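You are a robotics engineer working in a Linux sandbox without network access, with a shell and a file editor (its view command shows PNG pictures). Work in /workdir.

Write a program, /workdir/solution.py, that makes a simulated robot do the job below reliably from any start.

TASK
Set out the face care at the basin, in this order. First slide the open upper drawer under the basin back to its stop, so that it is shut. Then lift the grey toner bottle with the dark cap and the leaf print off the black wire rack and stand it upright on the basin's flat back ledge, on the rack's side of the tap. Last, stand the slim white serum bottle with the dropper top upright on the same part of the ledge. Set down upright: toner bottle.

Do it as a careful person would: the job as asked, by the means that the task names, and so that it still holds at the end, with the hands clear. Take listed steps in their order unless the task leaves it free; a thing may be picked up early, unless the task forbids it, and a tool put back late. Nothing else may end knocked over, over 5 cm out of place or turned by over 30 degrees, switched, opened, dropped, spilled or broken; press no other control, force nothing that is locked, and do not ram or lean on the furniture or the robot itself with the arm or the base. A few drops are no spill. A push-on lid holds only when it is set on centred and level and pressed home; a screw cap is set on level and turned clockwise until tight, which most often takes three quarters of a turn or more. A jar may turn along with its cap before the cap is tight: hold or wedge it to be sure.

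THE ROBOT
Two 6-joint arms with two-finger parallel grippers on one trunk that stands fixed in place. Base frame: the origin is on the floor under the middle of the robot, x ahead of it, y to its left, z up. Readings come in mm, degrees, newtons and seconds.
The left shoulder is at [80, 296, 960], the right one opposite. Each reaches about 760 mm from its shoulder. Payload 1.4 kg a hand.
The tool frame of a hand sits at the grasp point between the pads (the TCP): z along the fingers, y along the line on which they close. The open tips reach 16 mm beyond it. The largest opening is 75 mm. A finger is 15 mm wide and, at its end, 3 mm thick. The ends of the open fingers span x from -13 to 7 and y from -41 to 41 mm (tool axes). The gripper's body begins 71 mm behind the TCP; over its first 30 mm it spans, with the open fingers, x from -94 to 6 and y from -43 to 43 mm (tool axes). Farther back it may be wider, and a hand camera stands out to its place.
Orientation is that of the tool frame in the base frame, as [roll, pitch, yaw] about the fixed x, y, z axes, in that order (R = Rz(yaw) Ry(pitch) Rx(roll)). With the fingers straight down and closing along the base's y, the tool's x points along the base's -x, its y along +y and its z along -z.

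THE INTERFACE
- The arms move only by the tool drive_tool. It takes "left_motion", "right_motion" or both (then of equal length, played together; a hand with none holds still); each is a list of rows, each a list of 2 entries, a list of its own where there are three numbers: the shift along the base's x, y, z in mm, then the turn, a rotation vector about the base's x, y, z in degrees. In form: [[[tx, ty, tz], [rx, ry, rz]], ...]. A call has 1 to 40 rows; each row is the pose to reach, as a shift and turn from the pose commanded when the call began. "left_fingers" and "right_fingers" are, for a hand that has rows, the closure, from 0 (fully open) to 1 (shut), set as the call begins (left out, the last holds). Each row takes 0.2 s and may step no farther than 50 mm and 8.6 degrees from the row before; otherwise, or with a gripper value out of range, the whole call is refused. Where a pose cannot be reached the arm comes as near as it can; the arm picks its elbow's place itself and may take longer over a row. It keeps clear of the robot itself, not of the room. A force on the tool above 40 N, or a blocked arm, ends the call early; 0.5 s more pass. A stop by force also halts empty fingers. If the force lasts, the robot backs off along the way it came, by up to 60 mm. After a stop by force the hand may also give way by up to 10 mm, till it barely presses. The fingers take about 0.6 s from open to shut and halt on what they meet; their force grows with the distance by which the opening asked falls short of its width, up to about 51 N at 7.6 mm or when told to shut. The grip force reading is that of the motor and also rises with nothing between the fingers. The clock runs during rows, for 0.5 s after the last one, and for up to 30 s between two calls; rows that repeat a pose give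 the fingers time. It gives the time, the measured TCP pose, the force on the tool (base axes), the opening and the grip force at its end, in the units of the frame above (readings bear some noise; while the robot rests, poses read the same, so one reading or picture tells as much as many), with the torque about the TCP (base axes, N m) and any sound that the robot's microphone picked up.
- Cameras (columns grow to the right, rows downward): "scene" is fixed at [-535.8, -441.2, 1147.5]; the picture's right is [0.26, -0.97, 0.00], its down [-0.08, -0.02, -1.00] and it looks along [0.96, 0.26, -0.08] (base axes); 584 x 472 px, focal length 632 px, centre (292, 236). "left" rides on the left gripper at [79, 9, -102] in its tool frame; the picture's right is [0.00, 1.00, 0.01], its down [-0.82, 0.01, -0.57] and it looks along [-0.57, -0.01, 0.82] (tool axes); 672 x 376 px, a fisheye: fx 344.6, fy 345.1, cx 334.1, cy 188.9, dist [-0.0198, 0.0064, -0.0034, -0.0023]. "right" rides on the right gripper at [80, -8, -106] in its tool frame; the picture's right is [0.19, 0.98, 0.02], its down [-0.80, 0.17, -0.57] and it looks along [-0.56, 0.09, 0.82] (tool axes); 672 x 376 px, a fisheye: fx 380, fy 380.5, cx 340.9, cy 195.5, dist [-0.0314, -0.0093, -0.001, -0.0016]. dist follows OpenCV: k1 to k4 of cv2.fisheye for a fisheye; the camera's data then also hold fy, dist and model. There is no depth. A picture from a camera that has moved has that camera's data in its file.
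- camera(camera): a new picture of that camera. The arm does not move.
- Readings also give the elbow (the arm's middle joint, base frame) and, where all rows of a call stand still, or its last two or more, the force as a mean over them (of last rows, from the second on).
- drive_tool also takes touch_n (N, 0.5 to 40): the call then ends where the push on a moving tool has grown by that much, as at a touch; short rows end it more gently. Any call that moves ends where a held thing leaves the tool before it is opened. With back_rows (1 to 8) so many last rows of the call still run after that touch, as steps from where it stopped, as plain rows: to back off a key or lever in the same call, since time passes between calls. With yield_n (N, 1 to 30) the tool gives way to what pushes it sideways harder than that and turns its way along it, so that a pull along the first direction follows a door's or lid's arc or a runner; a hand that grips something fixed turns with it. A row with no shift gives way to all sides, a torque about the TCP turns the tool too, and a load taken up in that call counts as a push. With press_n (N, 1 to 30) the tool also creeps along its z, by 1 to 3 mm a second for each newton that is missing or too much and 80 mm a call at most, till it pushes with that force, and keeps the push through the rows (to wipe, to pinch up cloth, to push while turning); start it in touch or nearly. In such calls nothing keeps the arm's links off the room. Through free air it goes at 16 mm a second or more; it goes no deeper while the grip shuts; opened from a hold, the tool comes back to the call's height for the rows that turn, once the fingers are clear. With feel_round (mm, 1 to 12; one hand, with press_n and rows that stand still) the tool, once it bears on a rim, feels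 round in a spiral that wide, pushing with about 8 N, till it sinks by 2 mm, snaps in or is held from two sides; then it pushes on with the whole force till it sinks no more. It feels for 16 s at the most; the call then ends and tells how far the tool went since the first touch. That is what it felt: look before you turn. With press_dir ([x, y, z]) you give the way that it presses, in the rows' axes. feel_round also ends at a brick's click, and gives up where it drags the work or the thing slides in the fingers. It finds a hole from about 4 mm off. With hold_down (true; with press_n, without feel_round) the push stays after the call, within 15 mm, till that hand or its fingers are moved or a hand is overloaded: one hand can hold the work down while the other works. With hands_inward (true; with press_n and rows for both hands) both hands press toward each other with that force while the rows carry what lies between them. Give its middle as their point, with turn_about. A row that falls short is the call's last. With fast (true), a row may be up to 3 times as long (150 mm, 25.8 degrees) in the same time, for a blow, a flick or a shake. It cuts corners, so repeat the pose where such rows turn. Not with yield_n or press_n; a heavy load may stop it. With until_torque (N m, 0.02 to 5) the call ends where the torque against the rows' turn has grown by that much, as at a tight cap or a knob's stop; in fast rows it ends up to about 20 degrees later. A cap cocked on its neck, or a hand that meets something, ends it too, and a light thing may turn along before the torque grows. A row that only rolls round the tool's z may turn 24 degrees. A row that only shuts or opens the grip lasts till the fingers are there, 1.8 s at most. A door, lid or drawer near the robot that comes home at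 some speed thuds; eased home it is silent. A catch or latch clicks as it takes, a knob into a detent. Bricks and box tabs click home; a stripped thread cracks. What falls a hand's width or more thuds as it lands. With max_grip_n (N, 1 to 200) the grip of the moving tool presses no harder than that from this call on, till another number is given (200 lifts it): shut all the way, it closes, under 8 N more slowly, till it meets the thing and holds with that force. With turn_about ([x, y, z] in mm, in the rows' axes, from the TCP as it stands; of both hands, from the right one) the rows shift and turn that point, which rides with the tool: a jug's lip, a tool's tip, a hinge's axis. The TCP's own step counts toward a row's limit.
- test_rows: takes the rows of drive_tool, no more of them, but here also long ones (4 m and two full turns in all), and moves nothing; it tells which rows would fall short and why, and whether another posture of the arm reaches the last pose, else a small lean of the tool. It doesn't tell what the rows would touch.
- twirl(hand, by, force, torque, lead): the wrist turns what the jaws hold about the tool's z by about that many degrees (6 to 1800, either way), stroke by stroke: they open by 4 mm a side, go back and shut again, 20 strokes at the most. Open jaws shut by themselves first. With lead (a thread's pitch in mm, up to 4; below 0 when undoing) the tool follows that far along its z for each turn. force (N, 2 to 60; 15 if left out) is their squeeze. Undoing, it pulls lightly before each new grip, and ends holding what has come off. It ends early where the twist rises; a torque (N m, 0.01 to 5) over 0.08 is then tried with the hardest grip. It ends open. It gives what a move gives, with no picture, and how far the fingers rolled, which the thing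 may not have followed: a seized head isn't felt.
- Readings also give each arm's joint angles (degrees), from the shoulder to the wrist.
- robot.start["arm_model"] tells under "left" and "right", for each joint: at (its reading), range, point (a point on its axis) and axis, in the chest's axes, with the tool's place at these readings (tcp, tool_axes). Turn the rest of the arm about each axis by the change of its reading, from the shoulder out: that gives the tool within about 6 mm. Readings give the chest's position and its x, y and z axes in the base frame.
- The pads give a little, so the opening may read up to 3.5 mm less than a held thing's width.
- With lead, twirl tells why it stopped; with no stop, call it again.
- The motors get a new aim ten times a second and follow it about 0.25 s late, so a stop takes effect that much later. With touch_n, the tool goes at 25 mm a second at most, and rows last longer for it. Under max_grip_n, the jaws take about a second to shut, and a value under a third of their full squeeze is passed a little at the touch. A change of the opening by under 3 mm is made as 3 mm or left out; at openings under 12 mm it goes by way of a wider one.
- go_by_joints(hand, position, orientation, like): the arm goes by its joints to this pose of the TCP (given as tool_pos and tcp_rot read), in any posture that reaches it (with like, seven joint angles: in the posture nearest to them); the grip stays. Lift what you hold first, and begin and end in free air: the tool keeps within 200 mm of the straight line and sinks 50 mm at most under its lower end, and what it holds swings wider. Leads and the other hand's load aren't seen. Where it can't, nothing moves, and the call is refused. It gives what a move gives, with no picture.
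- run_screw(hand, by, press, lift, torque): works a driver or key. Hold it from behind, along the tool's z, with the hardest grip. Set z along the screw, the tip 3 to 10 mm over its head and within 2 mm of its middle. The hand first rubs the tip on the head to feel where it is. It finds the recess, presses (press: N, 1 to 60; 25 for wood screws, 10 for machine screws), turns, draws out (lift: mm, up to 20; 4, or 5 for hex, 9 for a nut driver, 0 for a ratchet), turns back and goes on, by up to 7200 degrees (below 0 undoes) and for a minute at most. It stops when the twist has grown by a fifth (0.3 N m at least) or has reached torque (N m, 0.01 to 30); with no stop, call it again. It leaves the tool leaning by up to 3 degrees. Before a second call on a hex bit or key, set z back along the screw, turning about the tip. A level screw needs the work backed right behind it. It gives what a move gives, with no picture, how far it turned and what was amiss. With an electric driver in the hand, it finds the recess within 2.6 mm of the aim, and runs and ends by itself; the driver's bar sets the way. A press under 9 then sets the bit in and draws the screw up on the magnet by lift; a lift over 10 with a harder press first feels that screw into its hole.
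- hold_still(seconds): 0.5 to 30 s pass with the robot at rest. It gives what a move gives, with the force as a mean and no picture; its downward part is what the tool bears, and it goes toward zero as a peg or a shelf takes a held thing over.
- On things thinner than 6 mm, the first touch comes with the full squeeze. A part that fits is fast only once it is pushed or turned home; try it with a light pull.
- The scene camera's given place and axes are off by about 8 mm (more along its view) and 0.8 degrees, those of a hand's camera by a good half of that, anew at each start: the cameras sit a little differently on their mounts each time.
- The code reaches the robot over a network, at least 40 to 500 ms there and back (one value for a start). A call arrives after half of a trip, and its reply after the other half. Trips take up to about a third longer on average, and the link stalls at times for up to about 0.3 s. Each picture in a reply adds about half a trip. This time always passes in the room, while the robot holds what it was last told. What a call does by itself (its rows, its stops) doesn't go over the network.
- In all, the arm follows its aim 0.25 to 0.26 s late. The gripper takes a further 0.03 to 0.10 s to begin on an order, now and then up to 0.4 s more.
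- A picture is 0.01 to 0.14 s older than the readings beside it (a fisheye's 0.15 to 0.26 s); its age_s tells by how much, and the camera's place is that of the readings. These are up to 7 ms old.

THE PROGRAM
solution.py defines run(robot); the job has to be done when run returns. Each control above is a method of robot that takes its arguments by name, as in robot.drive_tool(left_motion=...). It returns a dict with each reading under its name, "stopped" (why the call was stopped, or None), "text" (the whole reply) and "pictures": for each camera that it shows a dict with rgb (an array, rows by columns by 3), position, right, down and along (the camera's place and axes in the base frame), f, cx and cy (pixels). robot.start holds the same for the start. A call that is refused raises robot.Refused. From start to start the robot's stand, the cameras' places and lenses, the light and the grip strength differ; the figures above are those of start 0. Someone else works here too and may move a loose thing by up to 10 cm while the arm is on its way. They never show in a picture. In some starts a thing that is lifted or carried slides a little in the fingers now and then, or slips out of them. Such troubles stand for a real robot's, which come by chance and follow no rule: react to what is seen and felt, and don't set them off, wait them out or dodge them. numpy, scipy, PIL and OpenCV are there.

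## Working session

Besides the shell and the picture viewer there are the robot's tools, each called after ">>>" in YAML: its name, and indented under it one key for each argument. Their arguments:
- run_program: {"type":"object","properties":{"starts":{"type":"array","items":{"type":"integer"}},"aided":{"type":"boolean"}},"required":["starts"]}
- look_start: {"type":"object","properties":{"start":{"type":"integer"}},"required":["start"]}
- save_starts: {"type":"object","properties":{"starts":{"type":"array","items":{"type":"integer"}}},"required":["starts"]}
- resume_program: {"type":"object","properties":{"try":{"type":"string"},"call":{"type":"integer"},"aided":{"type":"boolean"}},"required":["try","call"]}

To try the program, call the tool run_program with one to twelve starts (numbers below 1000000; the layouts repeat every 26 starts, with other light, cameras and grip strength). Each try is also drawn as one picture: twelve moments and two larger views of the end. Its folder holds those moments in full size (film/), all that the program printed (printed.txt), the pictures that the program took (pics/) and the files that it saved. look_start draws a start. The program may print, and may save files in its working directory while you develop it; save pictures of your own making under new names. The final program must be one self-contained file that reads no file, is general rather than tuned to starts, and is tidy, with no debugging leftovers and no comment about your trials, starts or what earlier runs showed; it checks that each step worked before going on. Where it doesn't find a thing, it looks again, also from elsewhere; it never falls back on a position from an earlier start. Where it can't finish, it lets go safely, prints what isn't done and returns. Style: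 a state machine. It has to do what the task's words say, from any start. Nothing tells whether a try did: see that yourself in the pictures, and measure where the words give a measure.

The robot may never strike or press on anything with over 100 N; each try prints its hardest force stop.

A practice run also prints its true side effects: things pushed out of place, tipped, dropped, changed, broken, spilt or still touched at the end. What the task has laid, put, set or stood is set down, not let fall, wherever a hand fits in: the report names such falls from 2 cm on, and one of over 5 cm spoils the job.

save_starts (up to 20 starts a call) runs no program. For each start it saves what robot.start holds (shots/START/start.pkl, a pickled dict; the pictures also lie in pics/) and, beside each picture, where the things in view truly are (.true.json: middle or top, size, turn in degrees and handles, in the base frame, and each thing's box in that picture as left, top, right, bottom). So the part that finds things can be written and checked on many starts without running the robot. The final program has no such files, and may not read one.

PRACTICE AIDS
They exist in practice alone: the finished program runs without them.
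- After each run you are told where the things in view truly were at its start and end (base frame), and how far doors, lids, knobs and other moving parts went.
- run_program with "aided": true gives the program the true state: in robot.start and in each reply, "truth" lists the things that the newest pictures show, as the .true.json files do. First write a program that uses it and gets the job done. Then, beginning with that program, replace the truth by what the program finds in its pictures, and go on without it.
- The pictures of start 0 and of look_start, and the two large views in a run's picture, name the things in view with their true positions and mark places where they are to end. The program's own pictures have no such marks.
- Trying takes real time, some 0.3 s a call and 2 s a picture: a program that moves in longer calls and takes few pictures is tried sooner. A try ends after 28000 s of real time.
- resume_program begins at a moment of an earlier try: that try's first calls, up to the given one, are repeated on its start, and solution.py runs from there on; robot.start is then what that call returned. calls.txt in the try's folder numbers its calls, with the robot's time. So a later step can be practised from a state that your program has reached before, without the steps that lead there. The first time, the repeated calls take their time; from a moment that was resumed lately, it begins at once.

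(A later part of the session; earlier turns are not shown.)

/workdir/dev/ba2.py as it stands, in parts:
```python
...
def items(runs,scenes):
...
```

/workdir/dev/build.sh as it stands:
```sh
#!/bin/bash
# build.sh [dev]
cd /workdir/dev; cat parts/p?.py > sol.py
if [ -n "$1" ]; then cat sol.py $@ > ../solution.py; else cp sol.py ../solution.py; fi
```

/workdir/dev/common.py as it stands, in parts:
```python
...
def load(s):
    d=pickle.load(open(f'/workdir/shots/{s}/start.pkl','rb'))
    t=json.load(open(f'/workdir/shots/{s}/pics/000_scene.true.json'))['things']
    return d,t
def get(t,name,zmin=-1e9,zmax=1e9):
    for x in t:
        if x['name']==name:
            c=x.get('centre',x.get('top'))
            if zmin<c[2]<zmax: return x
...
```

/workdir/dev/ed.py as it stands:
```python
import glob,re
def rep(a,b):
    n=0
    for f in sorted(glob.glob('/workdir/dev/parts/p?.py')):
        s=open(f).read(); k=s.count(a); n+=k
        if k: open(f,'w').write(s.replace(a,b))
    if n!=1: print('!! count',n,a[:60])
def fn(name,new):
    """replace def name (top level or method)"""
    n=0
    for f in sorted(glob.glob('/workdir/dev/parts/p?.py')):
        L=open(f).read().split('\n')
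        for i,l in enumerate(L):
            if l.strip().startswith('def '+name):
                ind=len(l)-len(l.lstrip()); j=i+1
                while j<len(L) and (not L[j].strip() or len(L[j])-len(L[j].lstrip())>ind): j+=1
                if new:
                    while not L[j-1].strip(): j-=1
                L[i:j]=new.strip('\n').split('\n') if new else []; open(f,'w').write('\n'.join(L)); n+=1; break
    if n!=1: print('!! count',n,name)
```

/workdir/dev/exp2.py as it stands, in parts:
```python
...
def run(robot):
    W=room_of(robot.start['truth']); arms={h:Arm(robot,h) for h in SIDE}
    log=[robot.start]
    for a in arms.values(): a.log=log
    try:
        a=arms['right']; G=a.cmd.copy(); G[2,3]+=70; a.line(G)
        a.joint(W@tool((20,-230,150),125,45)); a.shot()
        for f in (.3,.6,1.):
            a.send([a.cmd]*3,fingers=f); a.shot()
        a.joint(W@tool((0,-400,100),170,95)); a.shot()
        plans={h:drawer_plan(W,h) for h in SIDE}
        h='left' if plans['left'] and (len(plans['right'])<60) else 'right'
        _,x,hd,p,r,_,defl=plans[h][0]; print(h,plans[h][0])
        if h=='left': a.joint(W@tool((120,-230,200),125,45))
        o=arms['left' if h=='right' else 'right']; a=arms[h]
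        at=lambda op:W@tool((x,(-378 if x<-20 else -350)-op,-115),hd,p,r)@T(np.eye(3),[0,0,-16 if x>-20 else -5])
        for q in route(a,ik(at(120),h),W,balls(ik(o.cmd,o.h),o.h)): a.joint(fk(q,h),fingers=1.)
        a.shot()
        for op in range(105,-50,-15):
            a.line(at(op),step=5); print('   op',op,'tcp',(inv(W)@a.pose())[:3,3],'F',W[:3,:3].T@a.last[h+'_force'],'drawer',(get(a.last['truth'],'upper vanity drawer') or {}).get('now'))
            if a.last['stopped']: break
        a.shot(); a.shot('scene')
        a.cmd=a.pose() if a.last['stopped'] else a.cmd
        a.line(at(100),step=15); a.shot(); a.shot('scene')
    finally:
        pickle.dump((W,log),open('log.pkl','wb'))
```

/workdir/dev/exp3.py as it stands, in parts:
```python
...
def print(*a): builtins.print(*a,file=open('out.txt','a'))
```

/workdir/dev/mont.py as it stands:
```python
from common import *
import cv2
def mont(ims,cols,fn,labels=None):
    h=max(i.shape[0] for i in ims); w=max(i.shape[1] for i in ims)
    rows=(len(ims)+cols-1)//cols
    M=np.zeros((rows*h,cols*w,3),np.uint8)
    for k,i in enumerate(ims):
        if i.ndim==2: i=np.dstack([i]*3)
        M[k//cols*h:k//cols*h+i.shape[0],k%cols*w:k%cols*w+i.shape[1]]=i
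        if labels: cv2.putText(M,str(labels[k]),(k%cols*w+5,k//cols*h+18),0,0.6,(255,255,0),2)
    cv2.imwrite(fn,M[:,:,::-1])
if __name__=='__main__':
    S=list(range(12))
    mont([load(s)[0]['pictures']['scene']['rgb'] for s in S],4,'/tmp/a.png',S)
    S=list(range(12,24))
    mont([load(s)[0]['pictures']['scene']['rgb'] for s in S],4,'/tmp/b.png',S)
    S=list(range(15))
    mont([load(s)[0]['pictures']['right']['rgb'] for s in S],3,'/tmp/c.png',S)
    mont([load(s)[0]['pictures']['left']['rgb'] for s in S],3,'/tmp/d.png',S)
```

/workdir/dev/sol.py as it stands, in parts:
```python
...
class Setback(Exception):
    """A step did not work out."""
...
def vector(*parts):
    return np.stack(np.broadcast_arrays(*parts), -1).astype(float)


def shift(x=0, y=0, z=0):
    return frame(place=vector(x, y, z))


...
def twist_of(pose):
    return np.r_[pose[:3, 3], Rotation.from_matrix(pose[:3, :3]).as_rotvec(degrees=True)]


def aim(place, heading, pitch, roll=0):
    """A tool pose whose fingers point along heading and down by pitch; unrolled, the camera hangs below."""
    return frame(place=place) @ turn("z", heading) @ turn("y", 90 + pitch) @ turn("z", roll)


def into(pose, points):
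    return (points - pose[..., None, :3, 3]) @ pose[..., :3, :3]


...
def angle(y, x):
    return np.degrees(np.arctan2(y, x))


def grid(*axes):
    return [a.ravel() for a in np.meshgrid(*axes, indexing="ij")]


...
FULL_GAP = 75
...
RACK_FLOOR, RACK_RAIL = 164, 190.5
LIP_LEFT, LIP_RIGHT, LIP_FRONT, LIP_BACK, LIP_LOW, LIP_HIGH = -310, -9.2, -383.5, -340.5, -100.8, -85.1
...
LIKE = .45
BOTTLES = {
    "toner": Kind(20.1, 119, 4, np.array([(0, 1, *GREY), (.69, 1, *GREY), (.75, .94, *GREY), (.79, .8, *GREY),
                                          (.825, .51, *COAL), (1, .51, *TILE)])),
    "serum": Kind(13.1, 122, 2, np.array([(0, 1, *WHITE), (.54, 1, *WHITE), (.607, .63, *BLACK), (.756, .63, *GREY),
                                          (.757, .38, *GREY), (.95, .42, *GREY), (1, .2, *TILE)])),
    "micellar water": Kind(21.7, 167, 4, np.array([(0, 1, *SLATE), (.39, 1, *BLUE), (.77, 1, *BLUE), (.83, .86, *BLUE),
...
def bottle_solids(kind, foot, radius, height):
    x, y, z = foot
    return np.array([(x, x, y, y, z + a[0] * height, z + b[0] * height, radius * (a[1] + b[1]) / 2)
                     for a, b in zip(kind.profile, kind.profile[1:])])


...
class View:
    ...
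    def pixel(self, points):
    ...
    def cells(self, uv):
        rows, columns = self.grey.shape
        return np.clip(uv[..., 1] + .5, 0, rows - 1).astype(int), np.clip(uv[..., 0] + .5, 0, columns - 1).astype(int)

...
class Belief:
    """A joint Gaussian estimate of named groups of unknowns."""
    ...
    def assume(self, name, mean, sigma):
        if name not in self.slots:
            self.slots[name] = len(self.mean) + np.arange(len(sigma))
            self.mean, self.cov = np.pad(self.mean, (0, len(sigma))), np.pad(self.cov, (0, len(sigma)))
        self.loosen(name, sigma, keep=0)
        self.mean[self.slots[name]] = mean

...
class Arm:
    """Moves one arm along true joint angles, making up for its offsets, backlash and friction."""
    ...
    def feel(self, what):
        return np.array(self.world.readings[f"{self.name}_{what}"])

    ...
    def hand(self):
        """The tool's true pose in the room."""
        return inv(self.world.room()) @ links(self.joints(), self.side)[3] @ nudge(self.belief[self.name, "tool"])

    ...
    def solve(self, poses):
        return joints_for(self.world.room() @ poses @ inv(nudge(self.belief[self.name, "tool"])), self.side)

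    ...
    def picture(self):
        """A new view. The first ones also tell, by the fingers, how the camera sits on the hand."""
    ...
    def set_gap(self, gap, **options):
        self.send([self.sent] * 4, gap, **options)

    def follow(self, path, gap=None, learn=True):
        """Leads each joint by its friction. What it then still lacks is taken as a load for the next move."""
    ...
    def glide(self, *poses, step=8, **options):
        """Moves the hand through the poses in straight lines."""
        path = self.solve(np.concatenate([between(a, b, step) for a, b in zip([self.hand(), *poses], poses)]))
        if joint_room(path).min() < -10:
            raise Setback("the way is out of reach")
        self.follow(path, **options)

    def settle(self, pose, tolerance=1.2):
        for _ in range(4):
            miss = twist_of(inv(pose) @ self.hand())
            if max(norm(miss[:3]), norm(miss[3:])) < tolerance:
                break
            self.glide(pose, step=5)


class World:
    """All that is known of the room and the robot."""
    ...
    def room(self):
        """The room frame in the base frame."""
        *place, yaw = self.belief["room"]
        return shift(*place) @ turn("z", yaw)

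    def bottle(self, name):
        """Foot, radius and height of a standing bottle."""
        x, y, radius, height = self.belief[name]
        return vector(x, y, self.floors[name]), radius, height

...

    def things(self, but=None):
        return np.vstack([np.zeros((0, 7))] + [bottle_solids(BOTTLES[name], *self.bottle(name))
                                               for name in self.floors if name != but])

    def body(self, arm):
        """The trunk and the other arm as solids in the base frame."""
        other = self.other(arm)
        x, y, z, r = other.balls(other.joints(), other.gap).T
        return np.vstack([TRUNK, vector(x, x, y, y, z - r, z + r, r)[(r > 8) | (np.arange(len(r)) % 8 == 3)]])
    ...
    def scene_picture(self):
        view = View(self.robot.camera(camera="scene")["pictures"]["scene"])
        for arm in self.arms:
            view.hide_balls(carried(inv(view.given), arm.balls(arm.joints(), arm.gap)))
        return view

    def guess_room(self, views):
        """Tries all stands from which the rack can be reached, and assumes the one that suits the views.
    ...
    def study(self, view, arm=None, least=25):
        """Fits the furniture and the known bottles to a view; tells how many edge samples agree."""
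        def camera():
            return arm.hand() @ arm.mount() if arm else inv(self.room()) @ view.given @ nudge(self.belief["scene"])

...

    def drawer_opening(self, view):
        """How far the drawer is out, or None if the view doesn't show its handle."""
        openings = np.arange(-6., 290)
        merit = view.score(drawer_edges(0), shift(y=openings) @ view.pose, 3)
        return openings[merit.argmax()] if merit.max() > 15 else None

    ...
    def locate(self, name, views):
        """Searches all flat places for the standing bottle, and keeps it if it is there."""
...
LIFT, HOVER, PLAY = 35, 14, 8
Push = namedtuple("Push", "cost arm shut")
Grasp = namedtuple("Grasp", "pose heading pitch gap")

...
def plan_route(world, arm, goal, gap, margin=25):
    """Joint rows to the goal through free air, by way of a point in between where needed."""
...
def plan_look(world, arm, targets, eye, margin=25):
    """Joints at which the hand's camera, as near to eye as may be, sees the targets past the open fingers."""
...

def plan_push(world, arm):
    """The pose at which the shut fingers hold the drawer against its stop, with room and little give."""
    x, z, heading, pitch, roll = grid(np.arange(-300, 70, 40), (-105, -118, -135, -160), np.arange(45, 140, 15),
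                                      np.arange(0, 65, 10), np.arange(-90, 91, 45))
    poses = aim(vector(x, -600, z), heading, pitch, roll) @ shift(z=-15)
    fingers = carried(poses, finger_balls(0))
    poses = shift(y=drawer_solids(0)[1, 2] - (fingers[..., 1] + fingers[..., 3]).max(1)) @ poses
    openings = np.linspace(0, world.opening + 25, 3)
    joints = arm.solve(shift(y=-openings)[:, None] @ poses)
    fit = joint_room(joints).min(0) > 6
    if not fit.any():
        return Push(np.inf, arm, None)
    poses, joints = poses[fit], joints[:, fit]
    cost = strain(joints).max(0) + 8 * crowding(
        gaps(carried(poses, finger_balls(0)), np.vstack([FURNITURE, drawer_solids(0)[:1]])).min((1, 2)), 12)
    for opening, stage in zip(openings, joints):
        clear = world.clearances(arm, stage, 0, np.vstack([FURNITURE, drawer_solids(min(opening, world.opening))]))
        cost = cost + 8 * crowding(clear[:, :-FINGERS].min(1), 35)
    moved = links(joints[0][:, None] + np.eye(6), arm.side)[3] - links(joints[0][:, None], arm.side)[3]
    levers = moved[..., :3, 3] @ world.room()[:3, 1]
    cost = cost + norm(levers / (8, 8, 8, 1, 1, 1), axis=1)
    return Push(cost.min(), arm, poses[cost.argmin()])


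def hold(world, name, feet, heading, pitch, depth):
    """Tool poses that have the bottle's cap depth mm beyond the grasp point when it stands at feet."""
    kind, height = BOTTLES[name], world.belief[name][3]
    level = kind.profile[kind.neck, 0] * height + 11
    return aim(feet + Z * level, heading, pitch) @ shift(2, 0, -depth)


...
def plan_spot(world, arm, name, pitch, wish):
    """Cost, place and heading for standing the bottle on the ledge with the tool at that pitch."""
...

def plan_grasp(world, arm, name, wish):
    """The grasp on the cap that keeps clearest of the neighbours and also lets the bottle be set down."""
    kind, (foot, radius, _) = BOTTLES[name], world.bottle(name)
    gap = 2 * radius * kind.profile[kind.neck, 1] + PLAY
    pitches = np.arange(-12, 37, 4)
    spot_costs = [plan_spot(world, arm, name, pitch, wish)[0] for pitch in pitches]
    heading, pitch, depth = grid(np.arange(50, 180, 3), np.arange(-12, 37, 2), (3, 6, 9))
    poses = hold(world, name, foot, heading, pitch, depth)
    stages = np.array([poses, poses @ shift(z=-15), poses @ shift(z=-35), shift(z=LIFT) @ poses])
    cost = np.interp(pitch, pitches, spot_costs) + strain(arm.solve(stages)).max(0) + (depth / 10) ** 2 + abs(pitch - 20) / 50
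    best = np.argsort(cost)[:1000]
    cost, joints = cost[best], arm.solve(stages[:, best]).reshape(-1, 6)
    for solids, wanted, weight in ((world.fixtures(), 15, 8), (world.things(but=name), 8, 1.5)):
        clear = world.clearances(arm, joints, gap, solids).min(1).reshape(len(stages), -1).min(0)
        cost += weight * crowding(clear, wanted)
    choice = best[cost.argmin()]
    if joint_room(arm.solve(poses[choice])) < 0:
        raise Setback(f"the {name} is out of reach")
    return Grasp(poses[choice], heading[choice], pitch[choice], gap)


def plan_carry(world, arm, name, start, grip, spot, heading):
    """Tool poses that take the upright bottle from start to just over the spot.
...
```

```bash
cd /workdir/dev/parts; cat > p5.py <<'E'
# --------------------------------------------------------------------------- the state machine

STEPS = {"drawer": "shutting the drawer", "toner": "standing the toner on the ledge",
         "serum": "standing the serum on the ledge"}
WISHES = {"toner": (-45, 10, 0), "serum": (15, 0, 0)}
SHUT_WITHIN, GRIP_FORCE, PUSH_LIMIT, SETBACKS = 4, 30, 34, 5


def block(xs, ys, zs):
    return vector(*grid(np.linspace(*xs, 7), np.linspace(*ys, 2), np.linspace(*zs, 4)))


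class Job:
    """Each state is a method that returns the next one; a Setback leads to recover."""

    def __init__(self, robot):
        self.robot, self.world = robot, World(robot)
        self.todo, self.setbacks = list(STEPS), 0
        self.arm = self.lifter = self.grasp = self.grip = None

    def run(self):
        state = self.find_room
        while state:
            try:
                state = state()
            except (Setback, self.robot.Refused) as trouble:
                print(f"{state.__name__}: {trouble}")
                state = None

    def travel(self, joints, gap=FULL_GAP, margin=25):
        if abs(self.arm.gap - gap) > 3 and gap < self.arm.gap:
            self.arm.set_gap(gap)
        self.arm.follow(plan_route(self.world, self.arm, joints, gap, margin), gap)

    def look(self, targets, eye, margin=25, least=25):
        self.travel(plan_look(self.world, self.arm, targets, np.array(eye), margin), margin=margin)
        view = self.arm.picture()
        if not self.world.study(view, self.arm, least):
            raise Setback("the furniture is not where it was expected")
        return view

    def use(self, arm):
        if self.arm not in (None, arm):
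            self.travel(self.arm.home)
        self.arm = arm

    def next_step(self):
        self.todo.pop(0)
        self.setbacks = 0
        return self.find_bottles if self.todo else self.park

    def find_room(self):
        world = self.world
        view = world.scene_picture()
        world.guess_room([view] + [arm.picture() for arm in world.arms])
        if not world.study(view, least=120):
            raise Setback("the basin is not in sight")
        world.opening = world.drawer_opening(view) or 100
        self.lifter = world.arms[int(world.room()[1, 3] > 0)]
        self.use(self.lifter)
        self.look(block((-200, 150), (0, 60), (0, 190)), (100, -400, 200), 45, 120)
        return self.measure_drawer

    def measure_drawer(self):
        world = self.world
        push = min((plan_push(world, arm) for arm in world.arms), key=lambda p: p.cost + (p.arm is not self.arm))
        if push.arm is not self.arm:
            self.use(push.arm)
            self.look(block((-300, 100), (-100, 60), (0, 190)), (-100, -480, 170), 45, 120)
        view = self.look(block((LIP_LEFT, LIP_RIGHT), (LIP_FRONT - world.opening - 20, -330), (-100, 0)), (-100, -600, 120))
        opening = world.drawer_opening(view)
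        if opening is None:
            raise Setback("the drawer's handle is not in sight")
        world.opening = max(opening, 0)
        return self.next_step() if opening <= SHUT_WITHIN else self.push_drawer

    def push_drawer(self):
        world, arm = self.world, self.arm
        shut = plan_push(world, arm).shut
        self.travel(arm.solve(shift(y=-world.opening - 25) @ shut), gap=0)
        rest, out = (arm.sag, arm.friction), world.opening + 25
        for _ in range(40):
            arm.glide(shift(y=np.clip(out / 2, 6, 14) - out) @ shut, step=4)
            before, out = out, shut[1, 3] - arm.hand()[1, 3]
            if out < -4 or (out < 6 and before - out < 1.5) or norm(arm.feel("force")) > PUSH_LIMIT:
                break
        arm.sag, arm.friction = rest
        world.opening = max(out, 0)
        arm.glide(shift(y=-out - 60) @ shut)
        return self.measure_drawer

    def find_bottles(self):
        world = self.world
        self.use(self.lifter)
        rack = block((45, 185), (-10, 55), (165, 310))
        world.floors = {}
        views = [self.look(rack, eye) for eye in ((220, -260, 230), (20, -270, 230))]
        for name in BOTTLES:
            world.locate(name, views)
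        if self.todo[0] not in world.floors:
            raise Setback(f"the {self.todo[0]} is not in sight")
        world.study(views[-1], self.arm)
        if "toner" not in self.todo:
            world.floors["toner"] = 0
        return self.approach

    def approach(self):
        world, arm, name = self.world, self.arm, self.todo[0]
        self.grasp = grasp = plan_grasp(world, arm, name, WISHES[name])

        def target(back):
            return hold(world, name, world.bottle(name)[0], grasp.heading, grasp.pitch, grasp.depth + back)

        self.travel(arm.solve(target(90)))
        for back in (90, 45, 20, 0):
            arm.settle(target(back), 1.2 + back / 30)
            view = arm.picture()
            world.study(view, arm)
            if back == 45:
                arm.set_gap(grasp.gap)
        arm.settle(target(0))
        return self.take

    def take(self):
        world, arm, name = self.world, self.arm, self.todo[0]
        arm.set_gap(0, max_grip_n=GRIP_FORCE)
        if not -6 < arm.gap - (self.grasp.gap - PLAY) < 3:
            raise Setback(f"the {name} is not in the fingers")
        self.grip = inv(arm.hand()) @ shift(*world.bottle(name)[0])
        self.grip[1, 3] = 0
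        arm.settle(shift(z=LIFT) @ arm.hand(), 2)
        arm.picture()
        return self.carry

    def carry(self):
        world, arm, name = self.world, self.arm, self.todo[0]
        _, spot, heading = plan_spot(world, arm, name, self.grasp.pitch, WISHES[name])
        for pose in plan_carry(world, arm, name, arm.hand(), self.grip, spot, heading):
            arm.glide(pose)
        del world.floors[name]
        world.study(arm.picture(), arm)
        arm.settle(pose)
        return self.set_down

    def set_down(self):
        world, arm, name = self.world, self.arm, self.todo[0]
        start = arm.hand()
        for depth in range(HOVER - 5, HOVER + 25, 3):
            arm.glide(shift(z=-depth) @ start, step=2, learn=False)
            if depth - (start - arm.hand())[2, 3] > 5:
                break
        foot = (arm.hand() @ self.grip)[:3, 3]
        arm.picture()
        world.scene_picture()
        arm.set_gap(self.grasp.gap + 10)
        world.floors[name] = 0
        world.belief.assume(name, [*foot[:2], *world.belief[name][2:]], [3, 3, .3, 1])
        arm.glide(start @ shift(z=-70))
        return self.check_bottle

    def check_bottle(self):
        world, name = self.world, self.todo[0]
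        view = self.look(block((-80, 80), (-30, 30), (0, 130)), (40, -280, 110))
        if world.locate(name, [view]) < LIKE:
            raise Setback(f"the {name} is not standing on the ledge")
        return self.next_step()

    def park(self):
        return None


def run(robot):
    Job(robot).run()
E
cd ..; python - <<'E'
from ed import *
rep('Grasp = namedtuple("Grasp", "pose heading pitch gap")','Grasp = namedtuple("Grasp", "pose heading pitch depth gap")')
rep("pitch[choice], gap)","pitch[choice], depth[choice], gap)")
fn('things(','''
    def things(self, but=None):
        """The bottles as solids; while none is known, all the space over the rack."""
        if not self.floors:
            return np.array([(33, 192, -26, 70, RACK_FLOOR, 340, 0)])
        return np.vstack([np.zeros((0, 7))] + [bottle_solids(BOTTLES[name], *self.bottle(name))
                                               for name in self.floors if name != but])
''')
E
cat > tail.py <<'E'


# ======== development logging ========
import pickle, time, traceback
np.set_printoptions(precision=1, suppress=True, linewidth=200)
_L = []; _N = [0]; _REC = []; _J = [None]
def log(*a): _L.append(' '.join(('%.2f' % x if isinstance(x, (float, np.floating)) else str(x)) for x in a))
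def hpr(M):
    h = angle(M[1, 2], M[0, 2]); p = angle(-M[2, 2], np.hypot(*M[:2, 2])); r = inv(aim(M[:3, 3], h, p)) @ M
    return np.r_[M[:3, 3], h, p, angle(r[1, 0], r[0, 0])]
def _draw(view, pose, edges, tag):
    im = ((view.picture['rgb'] / 255.) ** .75 * 255).astype(np.uint8)
    if edges is not None:
        r, c = view.cells(view.pixel(into(pose, edges[:, :3]))); ok = view.free[r, c] > 0; im[r[ok], c[ok]] = (255, 0, 0)
    if 'dist' in view.picture: im = im[::-1, ::-1]
    _N[0] += 1; cv2.imwrite(f'v{_N[0]:02d}.jpg', im[:, :, ::-1], [1, 92])
def _wrap(cls, name, after):
    f = getattr(cls, name) if cls else globals()[name]
    def g(*a, **k):
        r = f(*a, **k); after(r, *a, **k); return r
    g.__name__ = name
    if cls: setattr(cls, name, g)
    else: globals()[name] = g
_ab = Belief.absorb
def _absorb(self, view, camera, edges, names, least):
    arm = _J[0].arm; ok = arm is not None; h = arm.hand() if ok else None
    n = _ab(self, view, camera, edges, names, least); _draw(view, camera(), edges(), '')
    log(f'   v{_N[0]:02d} n', n, 'jump', twist_of(inv(h) @ arm.hand())[:3] if ok else '', *[f'{k[:2]}{self[k]}' for k in names if k in ('toner', 'serum', 'slip')])
    return n
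Belief.absorb = _absorb
_wrap(World, 'locate', lambda r, w, name, views, *a: log('   locate', name, r, name in w.floors and (w.belief[name], int(w.floors[name]))))
_wrap(World, 'drawer_opening', lambda r, w, v: log('   opening', r))
_wrap(None, 'plan_grasp', lambda r, *a: log('   grasp', r.heading, r.pitch, r.depth, r.gap))
_wrap(None, 'plan_push', lambda r, *a: log('   push', r.arm.name, r.cost, None if r.shut is None else hpr(r.shut)))
class _Robot:
    def __init__(s, r): s.r = r; s.start = r.start; s.Refused = r.Refused; _REC.append(('start', {}, r.start))
    def __getattr__(s, n):
        def f(**k):
            r = getattr(s.r, n)(**k); _REC.append((n, k, r)); return r
        return f
_sd = Arm.send
def _send(self, poses, gap=None, **k):
    try: _sd(self, poses, gap, **k)
    finally:
        R = self.world.readings; tr = ''
        for t in R.get('truth', []):
            if t['name'] == 'upper vanity drawer' and _J[0].todo[:1] == ['drawer']: tr += f" dr {t['now']}"
        snd = [l for l in R['text'].split('\n') if 'sound' in l.lower() or 'heard' in l.lower()]
        log('  ', len(_REC) - 1, f"t{R['time']:.0f}", self.name[0], len(poses), hpr(self.hand()), 'F', self.world.room()[:3, :3].T @ self.feel('force'), 'g', self.gap, tr, R['stopped'] or '', *snd)
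Arm.send = _send
for _n in [n for n, f in vars(Job).items() if callable(f) and f.__code__.co_argcount == 1 and n != 'run']:
    def _mk(n, f):
        def g(self): log(n); return f(self)
        g.__name__ = n; return g
    setattr(Job, _n, _mk(_n, getattr(Job, _n)))
def run(robot):
    try:
        _J[0] = Job(_Robot(robot)); _J[0].run()
    except Exception: print(traceback.format_exc()[-700:])
    finally:
        open('out.txt', 'w').write('\n'.join(_L) + '\n'); pickle.dump(_REC, open('rec.pkl', 'wb'))
E
./build.sh tail.py
```

```text
(no output)
```

>>> run_program:
  starts: [2]
  aided: true

```text
start 2: the program ran to its end; ended at 165 s after 75 calls; force stops 0; side effects: hair oil tipped; trolley toothpaste tipped; mascara s1 tipped; white serum tipped; nail polish s1 was pushed out of place; mascara s1 was pushed out of place; picture: runs/007_start2/film.png
truly, at the start (base frame, mm): upper vanity drawer middle [627.0, -63.0, 599.0], slid to 80.0 (shut 0.0, open 290.0); face toner bottle middle [654.0, -516.0, 1071.0], turned -162.0 degrees; basin ledge top [695.0, -430.0, 847.0], turned -142.0 degrees; face serum bottle middle [565.0, -535.0, 1075.0], turned -170.0 degrees; face cleanser bottle pump middle [280.0, -439.0, 700.0], slid to -0.0 (shut 0.0, open 14.0); pothos vine middle [478.0, -549.0, 834.0], turned to 0.0 degrees (shut -25.0, open 25.0); hair oil bottle pump middle [340.0, -494.0, 708.0], slid to -0.0 (shut 0.0, open 14.0); face toner bottle middle [353.0, -312.0, 625.0], turned -172.0 degrees; self tan tube middle [412.0, -397.0, 626.0], turned -167.0 degrees; hair mask jar middle [315.0, -371.0, 607.0], turned -172.0 degrees; door handle middle [578.0, 334.0, 1018.0], turned to -0.0 degrees (shut 0.0, open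 40.0); oak door middle [438.0, 581.0, 995.0], turned to 9.0 degrees (shut 0.0, open 100.0); mascara middle [382.0, -465.0, 605.0], turned -142.0 degrees; face cleanser pump bottle middle [280.0, -444.0, 610.0], turned -172.0 degrees; travel shampoo bottle middle [649.0, -462.0, 1045.0], turned -180.0 degrees; pothos vine middle [480.0, -549.0, 1103.0], turned to 0.0 degrees (shut -25.0, open 25.0)
truly, at the end (base frame, mm): upper vanity drawer middle [677.0, -126.0, 599.0], slid to -0.0 (shut 0.0, open 290.0); face toner bottle middle [737.0, -407.0, 906.0], turned -149.0 degrees; basin ledge top [695.0, -430.0, 847.0], turned -142.0 degrees; travel shampoo bottle middle [650.0, -462.0, 1045.0], turned -177.0 degrees; micellar water bottle middle [611.0, -533.0, 1095.0], turned -162.0 degrees; pothos vine middle [480.0, -549.0, 1103.0], turned to 0.0 degrees (shut -25.0, open 25.0); sea shell middle [802.0, -453.0, 1245.0], turned -51.0 degrees; pothos vine middle [485.0, -546.0, 1335.0], turned to -0.0 degrees (shut -25.0, open 25.0); basin tap lever middle [835.0, -320.0, 987.0], turned to -0.0 degrees (shut 0.0, open 25.0); votive candle middle [727.0, -637.0, 1240.0], turned -130.0 degrees; basin mixer collar middle [834.0, -322.0, 959.0], turned to 90.0 degrees (shut 0.0, open 90.0); door handle middle [578.0, 334.0, 1018.0], turned to -0.0 degrees (shut 0.0, open 40.0); potted fern middle [792.0, -589.0, 1316.0], turned -170.0 degrees; marble tumbler middle [899.0, -421.0, 1267.0], turned 179.0 degrees; oak door middle [438.0, 581.0, 995.0], turned to 9.0 degrees (shut 0.0, open 100.0); pothos vine middle [478.0, -549.0, 834.0], turned to 0.0 degrees (shut -25.0, open 25.0)
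truly, parts that move: upper vanity drawer slides from 0 (shut) to 290 (open) mm: 80 at the start, 0 to 80 on the way, -0 at the end; face cleanser bottle pump slides from 0 (shut) to 14 (open) mm: -0 at the start, -0 to -0 on the way, -0 at the end; pothos vine turns from -25 (shut) to 25 (open) degrees: 0 at the start, 0 to 0 on the way, 0 at the end; hair oil bottle pump slides from 0 (shut) to 14 (open) mm: -0 at the start, -0 to -0 on the way, -0 at the end; door handle turns from 0 (shut) to 40 (open) degrees: -0 at the start, -0 to -0 on the way, -0 at the end; oak door turns from 0 (shut) to 100 (open) degrees: 9 at the start, 9 to 9 on the way, 9 at the end; pothos vine turns from -25 (shut) to 25 (open) degrees: 0 at the start, 0 to 0 on the way, 0 at the end; basin tap lever turns from 0 (shut) to 25 (open) degrees: -0 at the start, -0 to -0 on the way, -0 at the end
carry: the right arm was stopped: stopped in row 18 (right hand): the held thing left the tool; the commanded pose is now the measured one
```

```bash
cd /workdir/runs/007_start2; cat out.txt | sed 's/  */ /g; s/\[ /[/g'
```

```text
find_room
 v01 n 108 jump 
 v02 n 107 jump 
 v03 n 631 jump 
 opening 79.00
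 4 t12 r 16 [60.6 -291.7 223.5 110.5 36.1 7. ] F [-1.1 0.2 -0.3] g 75.00 dr 80.0 
 v04 n 93 jump [-0. 0. 0.]
 v05 n 443 jump [-8.8 7.7 -6.1]
measure_drawer
 push right 1.30 [63.6 -373.2 -99.9 105. 20. -90. ]
 push left 1.49 [-180. -373. -132.4 90. 10. -90. ]
 6 t20 r 26 [-109.1 -535.7 64.7 123.9 59.8 17.6] F [9.4 2.4 -2.2] g 75.00 dr 80.0 
 v06 n 225 jump [-4.4 1.8 2. ]
 opening 80.00
push_drawer
 push right 1.29 [63.6 -373.2 -112.9 105. 20. -90. ]
 8 t23 r 4 [-113. -533.3 65.3 123.5 60.4 17.3] F [7.3 2.3 -1. ] g 0.00 dr 80.0 
 9 t29 r 24 [62.4 -478.1 -115.3 104.9 20.3 -90. ] F [-1. -0.3 1.6] g 0.00 dr 80.0 
 10 t30 r 4 [66. -464.1 -115.8 105. 20. -90.5] F [-1.6 -3.1 -3.6] g 0.00 dr 80.0 
 11 t32 r 4 [64.2 -454.5 -114.2 105.3 20. -90.3] F [-1. -5. -3.4] g 0.00 dr 78.2 
 12 t33 r 4 [63.9 -440.3 -113.9 105.1 20.3 -89.5] F [-1.3 -5.1 -4.1] g 0.00 dr 64.2 
 13 t34 r 4 [62.9 -427.2 -113.4 104.8 20.4 -89.8] F [0. -5. -3.6] g 0.00 dr 51.2 
 14 t36 r 4 [63.1 -413.3 -113.7 105.1 20.3 -89.6] F [-2. -3.3 -5.2] g 0.00 dr 37.8 
 15 t37 r 4 [62.9 -400.3 -113.4 105.1 20.3 -90. ] F [-0.8 -4.7 -3.2] g 0.00 dr 25.0 
 16 t39 r 4 [65.2 -381.2 -111.4 104.3 20. -90.6] F [-1.7 -0.4 -3.2] g 0.00 dr 0.1 heard: thud
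 17 t40 r 2 [63.3 -375.6 -110.4 104.8 19.2 -90.1] F [-0.8 -2.6 2.1] g 0.00 dr 0.0 
 18 t41 r 2 [63.6 -374.9 -110.6 105.2 19.1 -90.1] F [0.6 -6.7 3.1] g 0.00 dr -0.0 
 19 t43 r 8 [60.3 -436.6 -111.3 105.1 19.8 -89.8] F [2.3 2.6 2.8] g 0.00 dr -0.0 
measure_drawer
 push right 1.28 [63.6 -373.2 -99.9 105. 20. -90. ]
 push left 1.16 [-176.2 -373.6 -132.4 105. 10. -90. ]
 20 t50 r 28 [-85.2 -472.3 84.9 116. 62.2 31.8] F [5.8 0.2 -4.2] g 74.50 dr -0.0 
 v07 n 258 jump [0.4 -0.7 2.6]
 opening 1.00
next_step
find_bottles
 22 t60 r 38 [118.7 -199.5 265.5 141. 18. 2. ] F [-2.5 1.9 2.8] g 74.50 
 v08 n 191 jump [-1.1 -1. -1.6]
 24 t65 r 20 [-16.1 -173.7 273.5 115.6 18.6 10.8] F [5.7 -2.6 -3.9] g 74.50 
 v09 n 101 jump [0.4 -0.1 -0.3]
 locate toner 0.72 (array([82.6, 44.5, 20.1, 119.7]), 164)
 locate serum 0.66 (array([167.7, -1.5, 13.1, 125.3]), 164)
 locate micellar water 0.73 (array([129.5, 28.9, 21.7, 165.8]), 164)
 locate shampoo 0.72 (array([55.3, -3.6, 14.6, 67.7]), 164)
 v10 n 289 jump [0. -0.1 -0.1] to[81.3 45.7 19.9 119.5] se[167. -0.4 13.3 126.2]
approach
 grasp 86 0 9 28.32
 26 t71 r 12 [75.1 -52.8 270.5 85.9 0.2 -0.4] F [2.9 -1.5 1.5] g 74.50 
 v11 n 179 jump [1.2 -0.9 0.6] to[82.5 47.3 19.2 119.8] se[167.5 2.3 13.6 126.3]
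 28 t75 r 10 [77.9 -5.6 273.1 86.2 -0.2 0.2] F [6.6 -6.3 -2.5] g 74.50 
 v12 n 133 jump [0.5 0.3 -0.7] to[82.8 45.9 19.3 119.7] se[166.9 1.8 13.6 126.3]
 30 t78 r 4 [77.5 -6. 273.3 86.1 -0. 0.3] F [2.8 -3. -1.1] g 27.90 
 31 t80 r 5 [81.8 16.6 272.9 86. 0.1 0.2] F [4.5 -4.9 -1.3] g 27.90 
 v13 n 125 jump [0.5 -0.4 0.7] to[82.4 45.3 19.3 119.6] se[167.1 1.6 13.6 126.2]
 33 t82 r 4 [81.5 37. 271.7 86.1 0.1 -0.1] F [-0.9 -1. 0.3] g 27.90 
 v14 n 101 jump [0.7 -0.1 -0.4] to[82.5 45.2 19.3 119.6] se[166.8 1.4 13.7 126.1]
take
 35 t85 r 4 [81.7 36.7 271.1 86.1 0.1 -0.6] F [-1. 0.2 1.2] g 22.10 
 36 t88 r 8 [81.2 36.9 291.8 86. 1.4 -2. ] F [5.5 -6.4 -4.7] g 22.10 
 37 t89 r 3 [81.1 37.3 303. 86.1 0.6 -1. ] F [1. -1.3 -3.3] g 22.10 
 38 t90 r 1 [81. 37. 302.3 86.1 0.5 -1.4] F [-4.4 5.3 2.1] g 22.10 
 39 t90 r 1 [81. 37.2 301.4 86.1 0.3 -1. ] F [-4.7 5.2 1. ] g 22.10 
carry
 41 t93 r 6 [42.7 25. 311.1 98.2 0.9 -1.4] F [-5. 5.4 1. ] g 22.10 
 42 t96 r 11 [-30.8 -8.8 307.1 98.1 -0.1 -0.5] F [8.2 -5.5 -4.8] g 22.10 
 43 t101 r 23 [-22.3 -9.2 128.6 97.8 0.2 -1.1] F [5. -3.1 1.4] g 22.10 
 44 t103 r 4 [-44.2 1.6 120.4 97.8 0.2 -0.8] F [9.4 -6. 0. ] g 22.10 
 v15 n 99 jump [-0. -2.1 -1.8] se[167.1 0.8 13.7 126. ]
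 46 t105 r 1 [-45.9 1.6 121.8 98. 0.4 -1. ] F [6.4 -4.3 -0.9] g 22.10 
set_down
 47 t106 r 5 [-47.3 1.3 112.9 98.1 0.6 -1.1] F [1.3 0.4 -0.1] g 22.10 
 48 t107 r 2 [-47.7 1.5 113.1 98.3 0.2 -0.8] F [-6.1 4.1 0.1] g 22.10 
 49 t108 r 4 [-47.4 1.7 112.6 98.4 0. -0.6] F [-0.9 0.3 0.7] g 22.10 
 52 t110 r 4 [-48. 2.4 115.6 98.2 -0.9 0.2] F [-1.4 0.7 0.6] g 37.90 
 53 t113 r 9 [-38.7 -66.5 132.8 98.3 -1.2 1.2] F [-1.3 2.1 -3.4] g 37.90 
check_bottle
 54 t118 r 22 [10.4 -170.3 123.1 91.2 32.8 -14. ] F [-2. 1.6 -0.9] g 75.00 
 v16 n 347 jump [-0.2 2.1 0.4] se[167.8 0.9 13.7 126. ] to[-45.9 10.2 19.4 118.6]
 locate toner 0.87 (array([-42.6, -8. , 20.1, 118.3]), 0)
next_step
find_bottles
 56 t125 r 24 [120.4 -199.7 290.8 141.7 21.5 7.1] F [-5.5 2.7 4.2] g 75.00 
 v17 n 170 jump [-0.8 -0.4 -0.8]
 58 t131 r 22 [-27.3 -166.8 264.7 108.2 18.7 2.8] F [11. -3.7 -5.4] g 75.00 
 v18 n 117 jump [1.2 0.1 -0.5]
 locate toner 0.22 False
 locate serum 0.64 (array([168.8, -2. , 13.1, 125.9]), 164)
 locate micellar water 0.72 (array([130.6, 28. , 21.7, 165.7]), 164)
 locate shampoo 0.69 (array([56. , -2.4, 14.6, 67.3]), 164)
 v19 n 277 jump [0. -0.1 -0. ] se[167.9 -0.2 13.4 126.3]
approach
 grasp 71 18 3 24.90
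 60 t136 r 10 [137.4 -83.2 278. 71.2 17.9 0.3] F [2.4 -0.9 -1.7] g 75.00 
 v20 n 263 jump [0.8 1.3 0.7] se[167.2 -0.4 13.5 126.2] to[-42.6 -8. 20.1 118.3]
 62 t140 r 9 [152.2 -45.2 266.5 71.1 17.8 0.1] F [2.7 -3.8 -0.9] g 75.00 
 v21 n 215 jump [0.3 0.1 0.1] se[167. -0.1 13.5 126.1] to[-42.6 -8. 20.1 118.3]
 64 t145 r 4 [151.7 -43.8 260.8 71. 18.1 -0.6] F [1.9 -1.9 -0.9] g 25.10 
 65 t146 r 5 [160.2 -21.5 257.2 71. 18.1 -0.4] F [2.5 -3.6 -2.6] g 25.10 
 v22 n 178 jump [0.3 0.3 0.1] se[167.1 0.6 13.5 126.1] to[-42.6 -8. 20.1 118.3]
 67 t149 r 5 [166. -2.7 250.5 70.9 17.9 0.3] F [2.8 -3.6 -2.1] g 25.10 
 v23 n 156 jump [0.1 0.1 0.4] se[167.2 1.4 13.6 126.2] to[-42.6 -8. 20.1 118.3]
take
 69 t153 r 4 [165.4 -1.4 250.1 71. 17.9 0.4] F [2.6 -3.8 0. ] g 16.90 
 70 t155 r 8 [165.7 -2.1 278.6 70.6 18.8 -1. ] F [5.7 -6.3 -7. ] g 16.30 
 71 t156 r 2 [164.1 0.1 278.8 71. 18.4 -0.3] F [-0.8 0.5 -1.4] g 16.30 
 72 t157 r 2 [165.2 -0.4 286.6 70.9 17.8 0.9] F [6.3 -4. -6.1] g 16.30 
carry
 74 t161 r 13 [178. -99.2 302.7 66.3 17.9 0.7] F [-4.7 2.3 1.9] g 16.30 
 75 t165 r 18 [56.8 -76.8 281.4 91. 17.4 2. ] F [-3.4 2.3 2.3] g 0.10 stopped in row 18 (right hand): the held thing left the tool; the commanded pose is now the measured one heard: thud
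```

View /workdir/runs/007_start2/film.png

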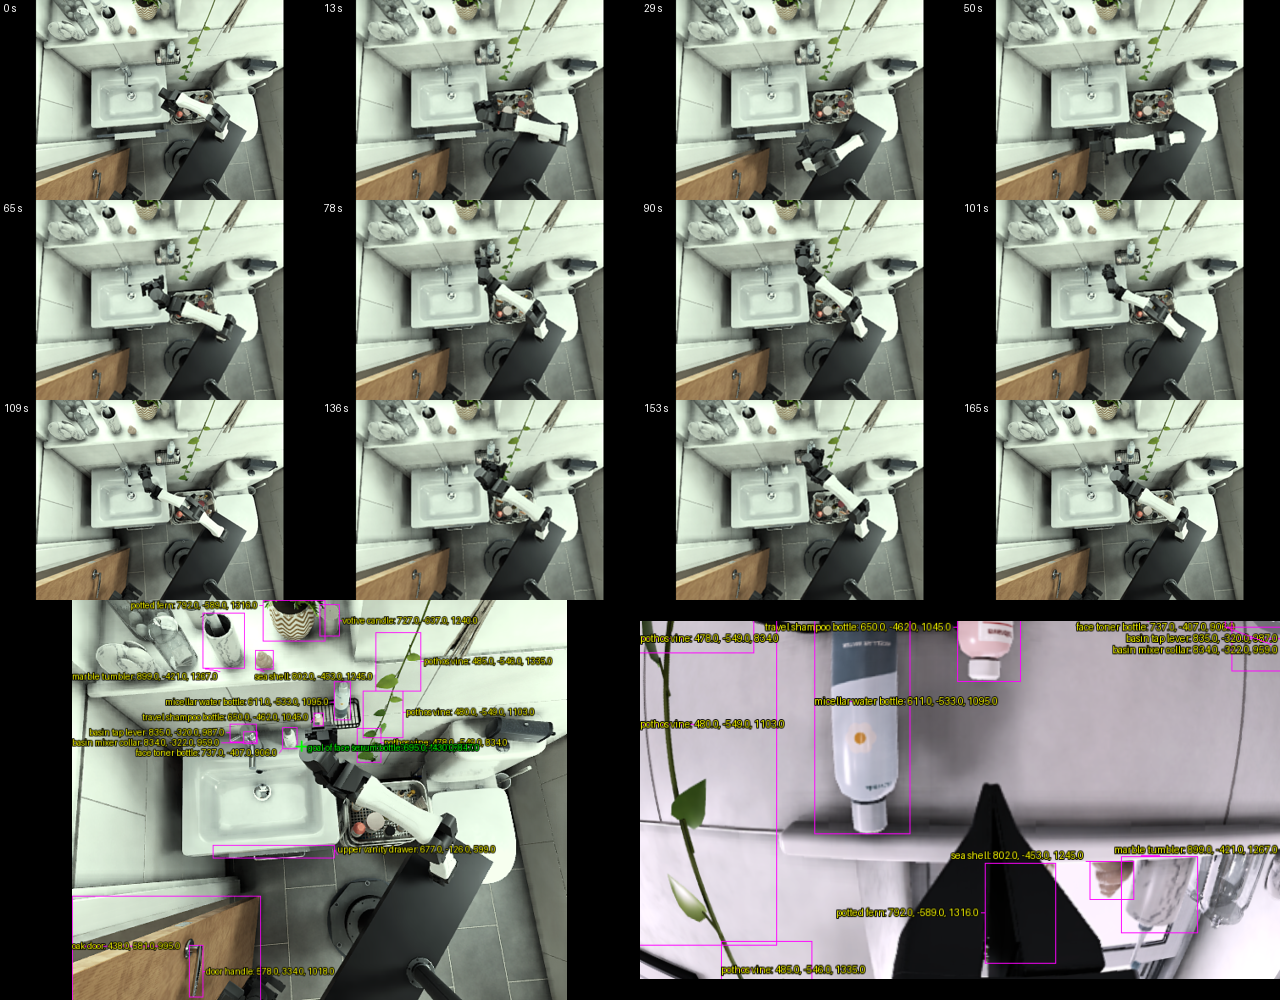

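```bash
cd /workdir/dev; cat > pv.py <<'E'
import sys,glob,cv2,numpy as np
from mont import mont
# pv.py run cols item... ; item = call number or vNN
r=sys.argv[1]; cols=int(sys.argv[2]); ims=[]
for it in sys.argv[3:]:
    rr=r
    if ':' in it: rr,it=it.split(':')
    if it[0]=='v': im=cv2.imread(f'../runs/{rr}/{it}.jpg')
    else:
        f=glob.glob(f'../runs/{rr}/pics/{int(it):03d}_*.png')[0]; im=((cv2.imread(f)/255.)**.7*255).astype(np.uint8)
        if 'scene' not in f: im=im[::-1,::-1]
    if cols>3 and im.shape[1]==672: im=im[:,170:510]
    ims.append(im[:,:,::-1])
mont(ims,cols,'/tmp/a.png',sys.argv[3:])
E
python pv.py 007_start2 5 34 40 50 68 73; python - <<'E'
import pickle
R=pickle.load(open('/workdir/runs/007_start2/rec.pkl','rb'))
for i in (35,69,75): print(R[i][2]['text'])
for i in (34,40,45,68,69,72,73,74,75):
    print(i,R[i][2].get('right_finger_force'),[(t['name'],t['centre'],t['tilt']) for t in R[i][2]['truth'] if t['name'] in('face serum bottle','face toner bottle')])
E
```

```text
time: 85.3
left_tool_pos: [304.8, 302.0, 891.3]
left_tcp_rot: [179.8, -0.1, 179.9]
left_force: [0.2, 0.1, 0.2]
left_mean force: [-0.3, 0.03, -0.18]
left_moment: [-0.02, 0.02, 0.0]
left_finger_gap: 75.0
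left_finger_force: 0.0
left_joint angles: [-0.3, 7.4, 0.0, 117.4, 55.3, 90.2, -0.4]
left_elbow: [114.0, 300.0, 1222.1]
right_tool_pos: [660.2, -509.7, 1111.5]
right_tcp_rot: [-160.2, 89.0, 143.6]
right_force: [0.9, 0.4, 1.2]
right_mean force: [-1.02, 0.96, 1.02]
right_moment: [0.11, 0.17, -0.04]
right_finger_gap: 22.1
right_finger_force: 27.9
right_joint angles: [-8.0, 39.3, 0.0, 65.4, -13.3, 138.2, 0.7]
right_elbow: [245.0, -326.2, 1163.9]
right joints allow a turn about the tool's z of: [110.0, -110.0]
chest position: [-0.0, -0.1, 960.0]
chest axes: [[1.0, 0.0, 0.0001], [0.0, 1.0, -0.0001], [-0.0001, 0.0001, 1.0]]
time: 152.6
left_tool_pos: [304.8, 302.0, 891.3]
left_tcp_rot: [179.8, -0.1, 179.9]
left_force: [0.8, -0.7, 0.0]
left_mean force: [0.15, 0.13, 0.01]
left_moment: [0.01, 0.0, 0.05]
left_finger_gap: 75.0
left_finger_force: 0.0
left_joint angles: [-0.3, 7.4, 0.0, 117.4, 55.3, 90.2, -0.4]
left_elbow: [114.0, 300.0, 1222.1]
right_tool_pos: [568.2, -531.7, 1092.7]
right_tcp_rot: [179.8, 71.9, 107.8]
right_force: [-4.4, 1.3, 0.0]
right_mean force: [-5.63, 1.15, -0.92]
right_moment: [-0.03, -0.03, -0.08]
right_finger_gap: 16.9
right_finger_force: 26.2
right_joint angles: [-11.5, 32.9, 0.0, 60.5, 30.2, 145.8, 28.8]
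right_elbow: [220.1, -332.8, 1182.1]
right joints allow a turn about the tool's z of: [90.0, -150.0]
chest position: [-0.0, -0.1, 960.0]
chest axes: [[1.0, 0.0, 0.0], [0.0, 1.0, 0.0], [0.0, 0.0, 1.0]]
time: 165.2
left_tool_pos: [304.8, 302.0, 891.3]
left_tcp_rot: [179.8, -0.1, 179.9]
left_force: [-0.2, -1.2, 1.2]
left_moment: [-0.01, -0.01, -0.01]
left_finger_gap: 75.0
left_finger_force: 0.0
left_joint angles: [-0.3, 7.4, 0.0, 117.4, 55.3, 90.2, -0.4]
left_elbow: [114.0, 300.0, 1222.1]
right_tool_pos: [607.5, -403.0, 1123.4]
right_tcp_rot: [174.5, 72.1, 122.6]
right_force: [4.1, 0.3, 2.3]
right_moment: [0.01, -0.03, -0.02]
right_finger_gap: 0.1
right_finger_force: 0.0
right_joint angles: [1.2, 28.5, 0.0, 61.7, 27.8, 139.3, 23.7]
right_elbow: [205.9, -296.8, 1192.0]
right joints allow a turn about the tool's z of: [90.0, -140.0]
chest position: [-0.0, -0.1, 960.0]
chest axes: [[1.0, 0.0, 0.0], [0.0, 1.0, 0.0], [0.0, 0.0, 1.0]]
heard: thud
stopped in row 18 (right hand): the held thing left the tool; the commanded pose is now the measured one
34 None [('face toner bottle', [654.0, -516.0, 1071.0], 0), ('face serum bottle', [565.0, -535.0, 1075.0], 0)]
40 None [('face toner bottle', [657.0, -515.0, 1101.0], 1), ('face serum bottle', [565.0, -535.0, 1075.0], 0)]
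45 None [('face toner bottle', [732.0, -408.0, 916.0], 1), ('face serum bottle', [565.0, -535.0, 1075.0], 0)]
68 None [('face toner bottle', [737.0, -407.0, 906.0], 0), ('face serum bottle', [565.0, -535.0, 1075.0], 0)]
69 26.2 [('face toner bottle', [737.0, -407.0, 906.0], 0), ('face serum bottle', [566.0, -535.0, 1075.0], 0)]
72 26.7 [('face toner bottle', [737.0, -407.0, 906.0], 0), ('face serum bottle', [566.0, -536.0, 1096.0], 1)]
73 None [('face toner bottle', [737.0, -407.0, 906.0], 0), ('face serum bottle', [566.0, -536.0, 1096.0], 1)]
74 27.1 [('face toner bottle', [737.0, -407.0, 906.0], 0), ('face serum bottle', [494.0, -467.0, 1111.0], 2)]
75 0.0 [('face toner bottle', [737.0, -407.0, 906.0], 0), ('face serum bottle', [462.0, -447.0, 711.0], 173)]Traceback (most recent call last):
  File "/workdir/dev/pv.py", line 10, in <module>
    f=glob.glob(f'../runs/{rr}/pics/{int(it):03d}_*.png')[0]; im=((cv2.imread(f)/255.)**.7*255).astype(np.uint8)
      ~~~~~~~~~~~~~~~~~~~~~~~~~~~~~~~~~~~~~~~~~~~~~~~~~~~^^^
IndexError: list index out of range
```

View /tmp/a.png

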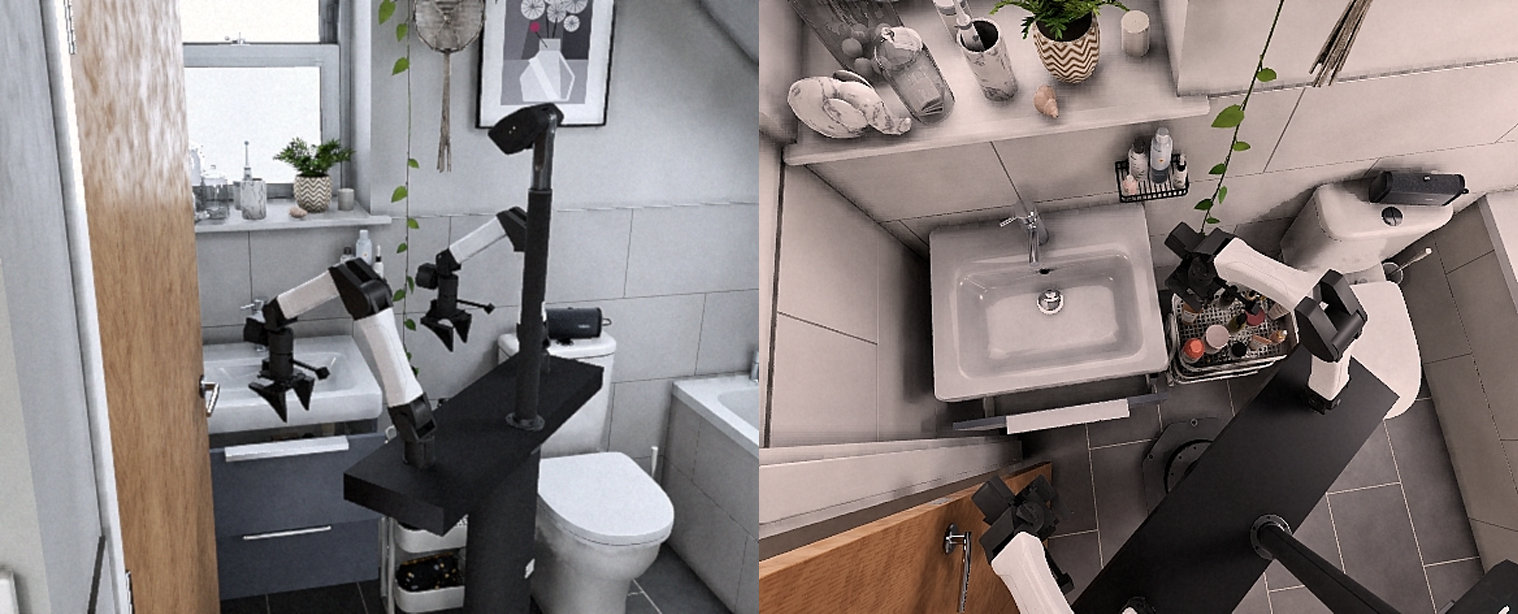

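```bash
cd /workdir/dev; cat > pv.py <<'E'
import sys,glob,cv2,numpy as np,pickle,os
from mont import mont
# pv.py run cols item... ; item = call number or vNN
if os.path.exists('/tmp/a.png'): os.remove('/tmp/a.png')
r=sys.argv[1]; cols=int(sys.argv[2]); ims=[]; C={}
for it in sys.argv[3:]:
    rr=r
    if ':' in it: rr,it=it.split(':')
    if it[0]=='v': im=cv2.imread(f'../runs/{rr}/{it}.jpg')[:,:,::-1]
    else:
        if rr not in C: C[rr]=pickle.load(open(f'../runs/{rr}/rec.pkl','rb'))
        (k,p),=C[rr][int(it)][2]['pictures'].items(); im=((p['rgb']/255.)**.7*255).astype(np.uint8)
        if k!='scene': im=im[::-1,::-1]
    if cols>3 and im.shape[1]==672: im=im[:,170:510]
    ims.append(im)
mont(ims,cols,'/tmp/a.png',sys.argv[3:])
E
python pv.py 007_start2 5 34 40 50 68 73
```

```text
(no output)
```

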